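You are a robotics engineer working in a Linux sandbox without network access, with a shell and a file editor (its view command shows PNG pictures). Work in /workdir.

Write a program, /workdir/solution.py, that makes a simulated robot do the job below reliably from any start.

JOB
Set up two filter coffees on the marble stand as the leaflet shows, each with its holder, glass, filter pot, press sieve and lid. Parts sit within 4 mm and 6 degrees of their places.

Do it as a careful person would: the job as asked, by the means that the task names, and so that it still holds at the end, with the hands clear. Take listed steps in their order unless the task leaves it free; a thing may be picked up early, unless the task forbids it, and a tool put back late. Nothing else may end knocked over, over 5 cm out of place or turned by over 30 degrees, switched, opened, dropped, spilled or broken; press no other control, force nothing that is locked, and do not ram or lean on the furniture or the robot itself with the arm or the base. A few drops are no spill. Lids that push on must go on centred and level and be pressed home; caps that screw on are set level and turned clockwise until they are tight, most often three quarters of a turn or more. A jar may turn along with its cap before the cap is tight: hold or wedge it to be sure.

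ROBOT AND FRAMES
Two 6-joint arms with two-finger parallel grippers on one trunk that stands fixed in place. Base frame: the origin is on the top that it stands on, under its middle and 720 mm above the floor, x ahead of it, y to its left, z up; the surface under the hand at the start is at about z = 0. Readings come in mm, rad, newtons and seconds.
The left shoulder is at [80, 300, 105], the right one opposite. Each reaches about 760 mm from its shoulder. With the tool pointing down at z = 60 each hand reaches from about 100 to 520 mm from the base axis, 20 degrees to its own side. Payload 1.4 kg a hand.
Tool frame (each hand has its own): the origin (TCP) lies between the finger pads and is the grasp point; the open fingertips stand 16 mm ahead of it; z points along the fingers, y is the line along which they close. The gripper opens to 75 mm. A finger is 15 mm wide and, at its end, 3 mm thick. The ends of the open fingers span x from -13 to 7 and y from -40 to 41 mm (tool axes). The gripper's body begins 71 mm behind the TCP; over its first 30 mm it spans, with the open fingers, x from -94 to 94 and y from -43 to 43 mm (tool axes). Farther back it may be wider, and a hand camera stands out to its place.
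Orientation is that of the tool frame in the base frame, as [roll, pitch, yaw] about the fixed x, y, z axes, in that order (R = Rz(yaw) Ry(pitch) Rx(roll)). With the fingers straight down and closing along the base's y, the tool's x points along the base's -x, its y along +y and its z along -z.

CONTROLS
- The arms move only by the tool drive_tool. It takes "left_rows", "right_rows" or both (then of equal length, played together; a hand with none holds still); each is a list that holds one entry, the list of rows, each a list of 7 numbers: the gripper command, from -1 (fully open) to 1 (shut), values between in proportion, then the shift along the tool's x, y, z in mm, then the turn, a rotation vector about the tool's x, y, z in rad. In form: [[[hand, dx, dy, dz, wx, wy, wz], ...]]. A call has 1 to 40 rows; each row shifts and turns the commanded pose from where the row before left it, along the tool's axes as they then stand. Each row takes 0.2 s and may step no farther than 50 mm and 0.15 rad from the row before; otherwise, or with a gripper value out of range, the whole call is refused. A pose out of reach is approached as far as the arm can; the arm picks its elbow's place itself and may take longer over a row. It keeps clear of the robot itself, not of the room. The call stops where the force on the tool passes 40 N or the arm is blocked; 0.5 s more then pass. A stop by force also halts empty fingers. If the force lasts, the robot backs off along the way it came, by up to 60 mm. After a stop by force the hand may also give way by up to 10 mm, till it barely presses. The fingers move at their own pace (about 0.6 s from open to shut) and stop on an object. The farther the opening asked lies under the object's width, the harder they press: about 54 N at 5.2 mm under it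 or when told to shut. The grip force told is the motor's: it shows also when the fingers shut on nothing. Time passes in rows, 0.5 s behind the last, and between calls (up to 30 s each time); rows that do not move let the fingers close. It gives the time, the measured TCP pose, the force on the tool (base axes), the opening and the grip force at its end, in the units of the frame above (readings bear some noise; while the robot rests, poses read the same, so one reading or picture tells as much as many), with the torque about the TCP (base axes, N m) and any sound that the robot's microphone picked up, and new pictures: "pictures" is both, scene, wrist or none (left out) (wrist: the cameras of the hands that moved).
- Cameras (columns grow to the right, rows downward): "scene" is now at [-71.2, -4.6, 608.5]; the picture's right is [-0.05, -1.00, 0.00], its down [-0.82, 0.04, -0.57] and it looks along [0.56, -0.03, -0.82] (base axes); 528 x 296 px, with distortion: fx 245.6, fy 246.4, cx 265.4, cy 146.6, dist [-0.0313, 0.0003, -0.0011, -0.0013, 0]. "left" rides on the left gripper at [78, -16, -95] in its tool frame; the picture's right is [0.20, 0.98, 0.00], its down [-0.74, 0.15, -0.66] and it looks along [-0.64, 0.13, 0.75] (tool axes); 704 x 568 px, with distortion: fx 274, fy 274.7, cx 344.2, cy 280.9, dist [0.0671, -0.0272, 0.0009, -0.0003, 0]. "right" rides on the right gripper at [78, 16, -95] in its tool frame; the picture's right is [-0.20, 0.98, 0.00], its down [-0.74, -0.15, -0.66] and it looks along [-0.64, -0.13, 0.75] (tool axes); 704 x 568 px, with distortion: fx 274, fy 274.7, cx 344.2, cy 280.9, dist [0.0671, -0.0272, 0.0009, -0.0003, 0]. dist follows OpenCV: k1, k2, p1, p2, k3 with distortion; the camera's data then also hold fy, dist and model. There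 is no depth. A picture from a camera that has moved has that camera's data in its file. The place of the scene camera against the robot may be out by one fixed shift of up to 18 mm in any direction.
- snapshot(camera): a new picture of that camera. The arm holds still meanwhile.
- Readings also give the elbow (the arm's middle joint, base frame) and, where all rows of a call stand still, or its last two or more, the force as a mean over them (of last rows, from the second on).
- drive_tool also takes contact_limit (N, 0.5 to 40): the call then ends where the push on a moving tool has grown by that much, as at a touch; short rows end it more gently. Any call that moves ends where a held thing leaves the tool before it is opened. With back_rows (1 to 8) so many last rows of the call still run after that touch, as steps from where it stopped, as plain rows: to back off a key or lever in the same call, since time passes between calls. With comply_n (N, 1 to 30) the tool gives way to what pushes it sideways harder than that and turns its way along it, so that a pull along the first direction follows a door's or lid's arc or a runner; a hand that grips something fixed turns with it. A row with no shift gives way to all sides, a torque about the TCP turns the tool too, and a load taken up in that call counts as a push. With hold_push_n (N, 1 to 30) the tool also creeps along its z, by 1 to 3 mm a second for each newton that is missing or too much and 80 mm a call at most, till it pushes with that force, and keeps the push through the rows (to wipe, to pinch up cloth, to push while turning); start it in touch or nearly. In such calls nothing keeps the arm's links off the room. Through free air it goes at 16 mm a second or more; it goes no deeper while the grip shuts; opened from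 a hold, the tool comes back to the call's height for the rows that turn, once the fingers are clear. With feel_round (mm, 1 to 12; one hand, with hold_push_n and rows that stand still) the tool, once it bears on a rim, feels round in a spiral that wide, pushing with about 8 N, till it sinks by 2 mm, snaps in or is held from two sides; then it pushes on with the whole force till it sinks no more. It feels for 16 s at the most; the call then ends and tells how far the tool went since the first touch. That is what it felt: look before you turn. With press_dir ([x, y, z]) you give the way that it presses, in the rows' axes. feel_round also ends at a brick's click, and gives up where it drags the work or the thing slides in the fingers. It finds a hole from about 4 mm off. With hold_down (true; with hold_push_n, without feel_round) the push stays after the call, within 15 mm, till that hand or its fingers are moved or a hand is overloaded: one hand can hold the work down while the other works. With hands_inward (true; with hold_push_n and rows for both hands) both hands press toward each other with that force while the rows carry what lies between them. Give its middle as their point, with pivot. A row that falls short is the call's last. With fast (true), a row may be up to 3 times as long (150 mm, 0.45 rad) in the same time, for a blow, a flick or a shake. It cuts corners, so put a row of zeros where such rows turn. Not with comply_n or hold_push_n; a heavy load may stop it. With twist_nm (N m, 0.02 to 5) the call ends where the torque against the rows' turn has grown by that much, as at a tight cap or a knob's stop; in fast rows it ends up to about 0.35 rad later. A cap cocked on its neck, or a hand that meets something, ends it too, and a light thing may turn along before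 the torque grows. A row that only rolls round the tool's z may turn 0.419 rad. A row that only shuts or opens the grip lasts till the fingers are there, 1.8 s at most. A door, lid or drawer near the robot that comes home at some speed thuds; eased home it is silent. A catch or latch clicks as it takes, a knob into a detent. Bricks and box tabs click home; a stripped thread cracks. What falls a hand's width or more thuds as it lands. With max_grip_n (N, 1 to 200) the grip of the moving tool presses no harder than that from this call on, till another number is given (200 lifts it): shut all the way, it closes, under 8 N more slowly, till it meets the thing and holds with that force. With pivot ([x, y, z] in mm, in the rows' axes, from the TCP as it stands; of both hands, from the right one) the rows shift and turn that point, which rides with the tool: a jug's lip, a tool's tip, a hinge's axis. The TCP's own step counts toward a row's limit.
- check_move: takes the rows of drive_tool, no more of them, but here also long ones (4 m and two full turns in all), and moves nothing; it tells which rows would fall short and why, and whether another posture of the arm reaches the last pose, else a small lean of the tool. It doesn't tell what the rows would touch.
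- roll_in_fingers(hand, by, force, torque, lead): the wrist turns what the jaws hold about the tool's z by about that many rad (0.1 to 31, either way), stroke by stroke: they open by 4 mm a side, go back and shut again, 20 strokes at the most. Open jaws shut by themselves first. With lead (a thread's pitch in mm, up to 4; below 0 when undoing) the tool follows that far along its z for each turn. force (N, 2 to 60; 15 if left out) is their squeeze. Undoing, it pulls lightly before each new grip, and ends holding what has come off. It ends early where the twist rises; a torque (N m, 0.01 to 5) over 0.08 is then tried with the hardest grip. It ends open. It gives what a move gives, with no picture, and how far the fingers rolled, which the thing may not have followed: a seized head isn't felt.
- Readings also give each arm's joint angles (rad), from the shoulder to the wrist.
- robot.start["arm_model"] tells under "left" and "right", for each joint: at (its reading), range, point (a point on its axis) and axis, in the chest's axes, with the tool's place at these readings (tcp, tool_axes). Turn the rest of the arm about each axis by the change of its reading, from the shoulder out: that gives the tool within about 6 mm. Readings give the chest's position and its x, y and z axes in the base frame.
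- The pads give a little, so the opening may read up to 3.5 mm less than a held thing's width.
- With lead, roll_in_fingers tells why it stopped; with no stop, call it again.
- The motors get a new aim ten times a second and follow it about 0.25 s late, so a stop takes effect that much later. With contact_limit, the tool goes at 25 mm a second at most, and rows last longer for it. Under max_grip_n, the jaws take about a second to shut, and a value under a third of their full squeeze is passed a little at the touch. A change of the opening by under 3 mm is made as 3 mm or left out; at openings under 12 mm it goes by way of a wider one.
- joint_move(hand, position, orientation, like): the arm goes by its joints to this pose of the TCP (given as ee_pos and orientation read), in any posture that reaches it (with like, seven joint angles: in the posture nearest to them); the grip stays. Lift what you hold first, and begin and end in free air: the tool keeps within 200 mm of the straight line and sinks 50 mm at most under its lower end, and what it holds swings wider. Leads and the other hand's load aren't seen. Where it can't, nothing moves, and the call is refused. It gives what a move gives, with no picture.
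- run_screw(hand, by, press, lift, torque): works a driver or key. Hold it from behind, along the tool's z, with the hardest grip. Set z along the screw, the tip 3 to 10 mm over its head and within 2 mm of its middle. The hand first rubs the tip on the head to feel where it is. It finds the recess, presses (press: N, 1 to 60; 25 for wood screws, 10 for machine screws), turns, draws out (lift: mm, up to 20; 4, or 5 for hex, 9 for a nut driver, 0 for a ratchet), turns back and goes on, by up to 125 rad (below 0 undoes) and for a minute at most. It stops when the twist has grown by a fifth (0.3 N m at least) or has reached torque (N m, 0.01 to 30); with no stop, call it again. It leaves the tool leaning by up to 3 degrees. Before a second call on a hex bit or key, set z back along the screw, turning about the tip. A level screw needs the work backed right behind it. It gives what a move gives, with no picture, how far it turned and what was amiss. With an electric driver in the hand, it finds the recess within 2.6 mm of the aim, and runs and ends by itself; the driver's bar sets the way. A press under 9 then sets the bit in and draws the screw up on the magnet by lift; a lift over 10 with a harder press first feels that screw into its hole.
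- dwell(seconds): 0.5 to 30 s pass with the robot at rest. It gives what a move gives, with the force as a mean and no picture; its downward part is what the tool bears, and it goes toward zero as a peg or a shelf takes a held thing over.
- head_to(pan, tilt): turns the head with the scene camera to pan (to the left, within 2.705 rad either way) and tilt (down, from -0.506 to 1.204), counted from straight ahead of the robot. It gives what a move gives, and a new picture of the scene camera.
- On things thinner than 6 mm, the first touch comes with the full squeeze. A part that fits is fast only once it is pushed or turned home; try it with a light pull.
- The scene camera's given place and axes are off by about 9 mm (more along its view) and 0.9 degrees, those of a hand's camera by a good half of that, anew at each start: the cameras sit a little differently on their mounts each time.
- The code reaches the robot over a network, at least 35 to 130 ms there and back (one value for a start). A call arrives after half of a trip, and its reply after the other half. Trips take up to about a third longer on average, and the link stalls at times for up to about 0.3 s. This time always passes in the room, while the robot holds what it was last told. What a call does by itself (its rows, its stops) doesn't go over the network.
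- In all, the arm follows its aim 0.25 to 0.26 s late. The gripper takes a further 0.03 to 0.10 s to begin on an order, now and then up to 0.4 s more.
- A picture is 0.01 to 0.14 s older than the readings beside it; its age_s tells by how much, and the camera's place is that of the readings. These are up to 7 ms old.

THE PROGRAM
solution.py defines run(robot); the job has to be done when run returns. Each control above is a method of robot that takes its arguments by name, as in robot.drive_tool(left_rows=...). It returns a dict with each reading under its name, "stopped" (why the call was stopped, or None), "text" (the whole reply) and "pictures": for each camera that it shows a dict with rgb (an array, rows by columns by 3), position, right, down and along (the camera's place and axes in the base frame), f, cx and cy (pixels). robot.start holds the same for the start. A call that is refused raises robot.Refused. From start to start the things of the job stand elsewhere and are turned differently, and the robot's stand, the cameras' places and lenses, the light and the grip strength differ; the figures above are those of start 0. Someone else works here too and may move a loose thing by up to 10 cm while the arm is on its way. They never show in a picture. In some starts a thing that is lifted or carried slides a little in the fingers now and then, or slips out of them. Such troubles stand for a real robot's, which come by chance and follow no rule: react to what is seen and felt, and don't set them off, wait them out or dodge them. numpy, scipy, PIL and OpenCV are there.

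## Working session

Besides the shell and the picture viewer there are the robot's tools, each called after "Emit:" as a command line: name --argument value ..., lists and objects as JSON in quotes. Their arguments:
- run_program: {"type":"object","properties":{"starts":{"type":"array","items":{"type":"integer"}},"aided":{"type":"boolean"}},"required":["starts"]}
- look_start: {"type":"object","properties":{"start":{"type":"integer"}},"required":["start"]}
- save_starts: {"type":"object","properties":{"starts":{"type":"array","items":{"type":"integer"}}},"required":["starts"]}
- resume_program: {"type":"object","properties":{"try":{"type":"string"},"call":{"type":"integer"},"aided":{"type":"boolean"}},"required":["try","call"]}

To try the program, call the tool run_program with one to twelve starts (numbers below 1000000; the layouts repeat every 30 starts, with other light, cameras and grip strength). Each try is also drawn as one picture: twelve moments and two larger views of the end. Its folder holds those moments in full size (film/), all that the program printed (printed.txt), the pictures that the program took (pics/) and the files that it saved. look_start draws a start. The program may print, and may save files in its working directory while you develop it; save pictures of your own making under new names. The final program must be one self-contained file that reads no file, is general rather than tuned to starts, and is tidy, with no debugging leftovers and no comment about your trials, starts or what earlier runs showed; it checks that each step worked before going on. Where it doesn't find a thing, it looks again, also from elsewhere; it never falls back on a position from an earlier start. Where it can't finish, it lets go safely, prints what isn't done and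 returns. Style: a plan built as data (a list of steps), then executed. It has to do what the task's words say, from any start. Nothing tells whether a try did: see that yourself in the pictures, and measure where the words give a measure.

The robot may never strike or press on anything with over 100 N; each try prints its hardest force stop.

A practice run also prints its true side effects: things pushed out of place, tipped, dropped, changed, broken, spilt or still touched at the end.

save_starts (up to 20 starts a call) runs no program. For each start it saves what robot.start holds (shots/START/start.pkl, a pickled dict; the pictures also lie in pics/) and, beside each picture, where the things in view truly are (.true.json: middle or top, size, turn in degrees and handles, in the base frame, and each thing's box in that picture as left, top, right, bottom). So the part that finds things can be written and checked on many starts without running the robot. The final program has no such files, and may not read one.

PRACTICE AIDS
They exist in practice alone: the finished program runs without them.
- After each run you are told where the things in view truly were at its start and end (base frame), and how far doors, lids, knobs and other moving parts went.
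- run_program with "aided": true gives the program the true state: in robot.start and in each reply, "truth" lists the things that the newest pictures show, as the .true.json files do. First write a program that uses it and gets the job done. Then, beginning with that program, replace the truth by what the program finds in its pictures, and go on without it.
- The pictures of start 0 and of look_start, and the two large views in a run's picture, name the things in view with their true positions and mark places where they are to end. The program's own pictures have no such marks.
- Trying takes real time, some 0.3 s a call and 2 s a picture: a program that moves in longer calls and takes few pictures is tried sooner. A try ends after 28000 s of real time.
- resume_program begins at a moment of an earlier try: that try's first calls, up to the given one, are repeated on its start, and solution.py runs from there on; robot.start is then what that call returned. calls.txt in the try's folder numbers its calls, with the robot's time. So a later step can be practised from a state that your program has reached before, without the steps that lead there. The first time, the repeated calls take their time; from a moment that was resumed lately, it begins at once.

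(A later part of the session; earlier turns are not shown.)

View /workdir/v/b.png

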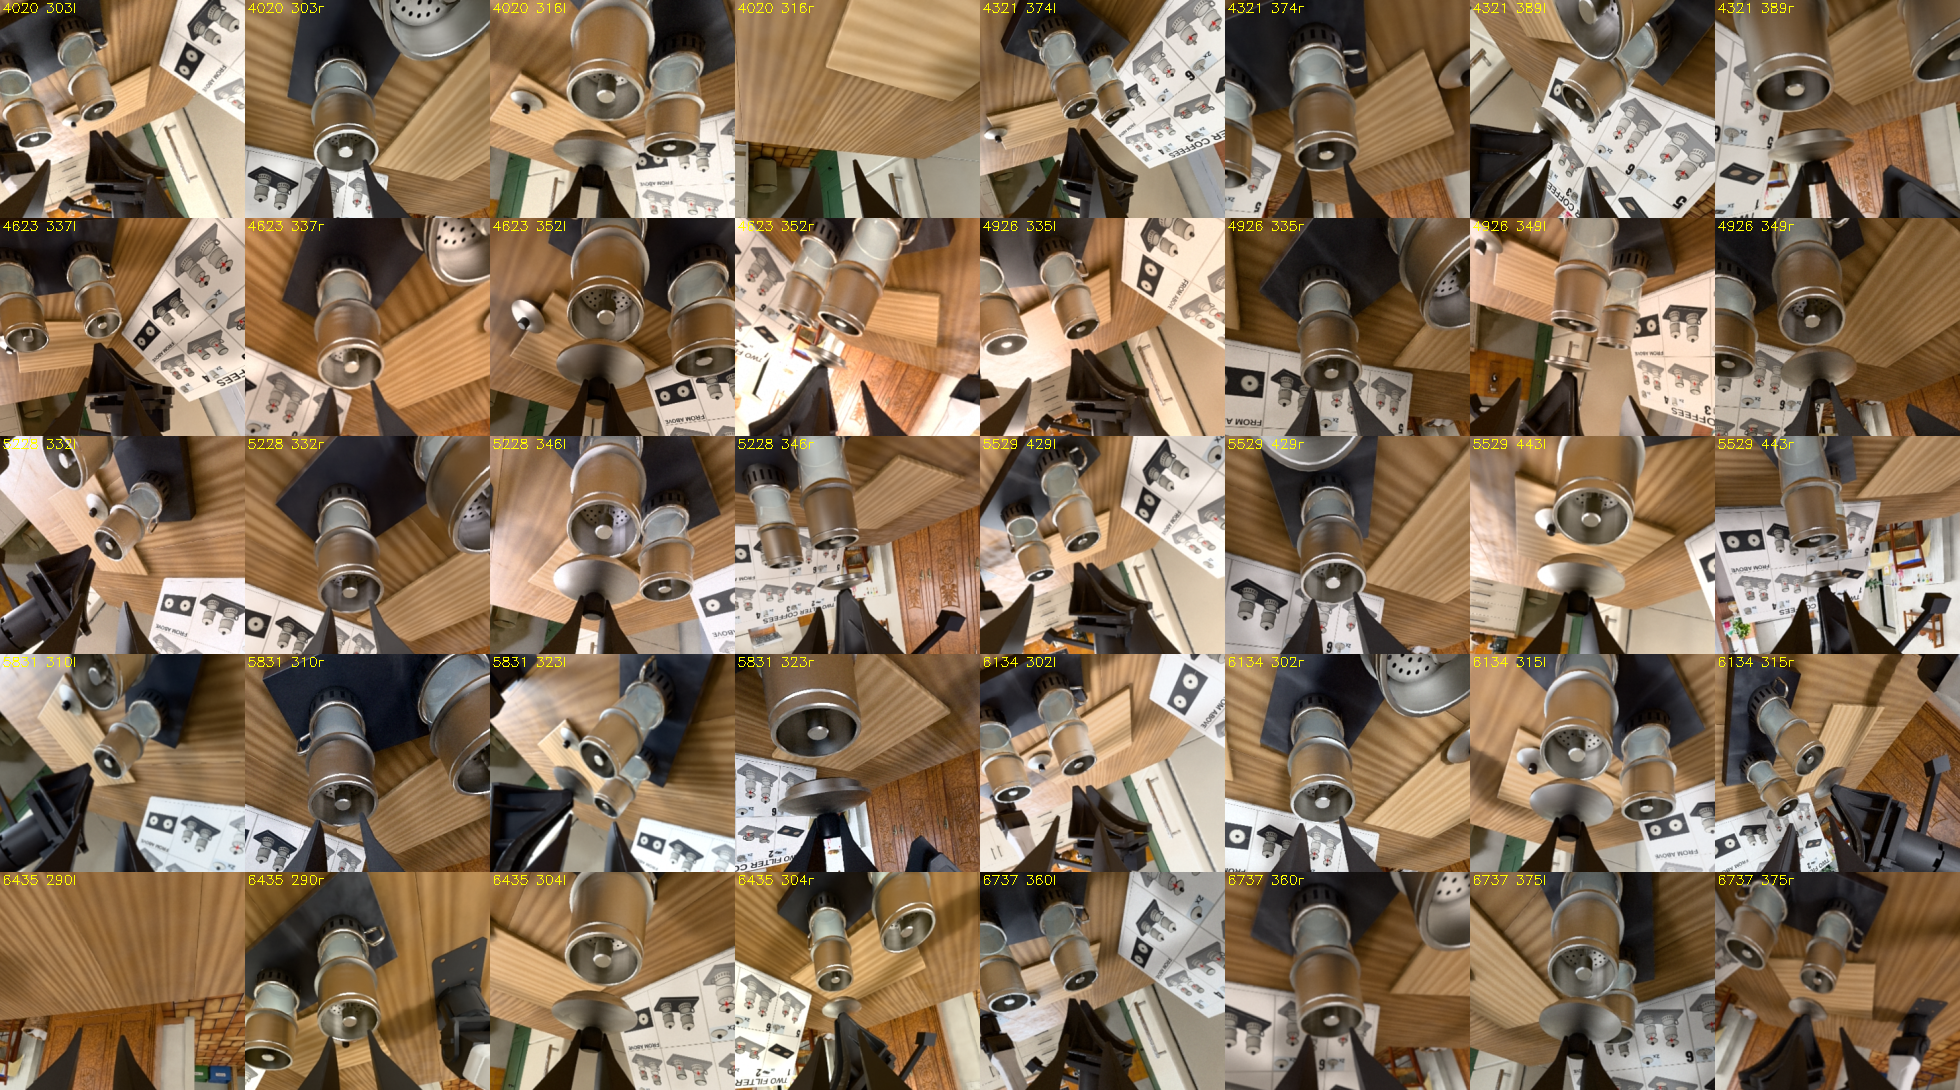

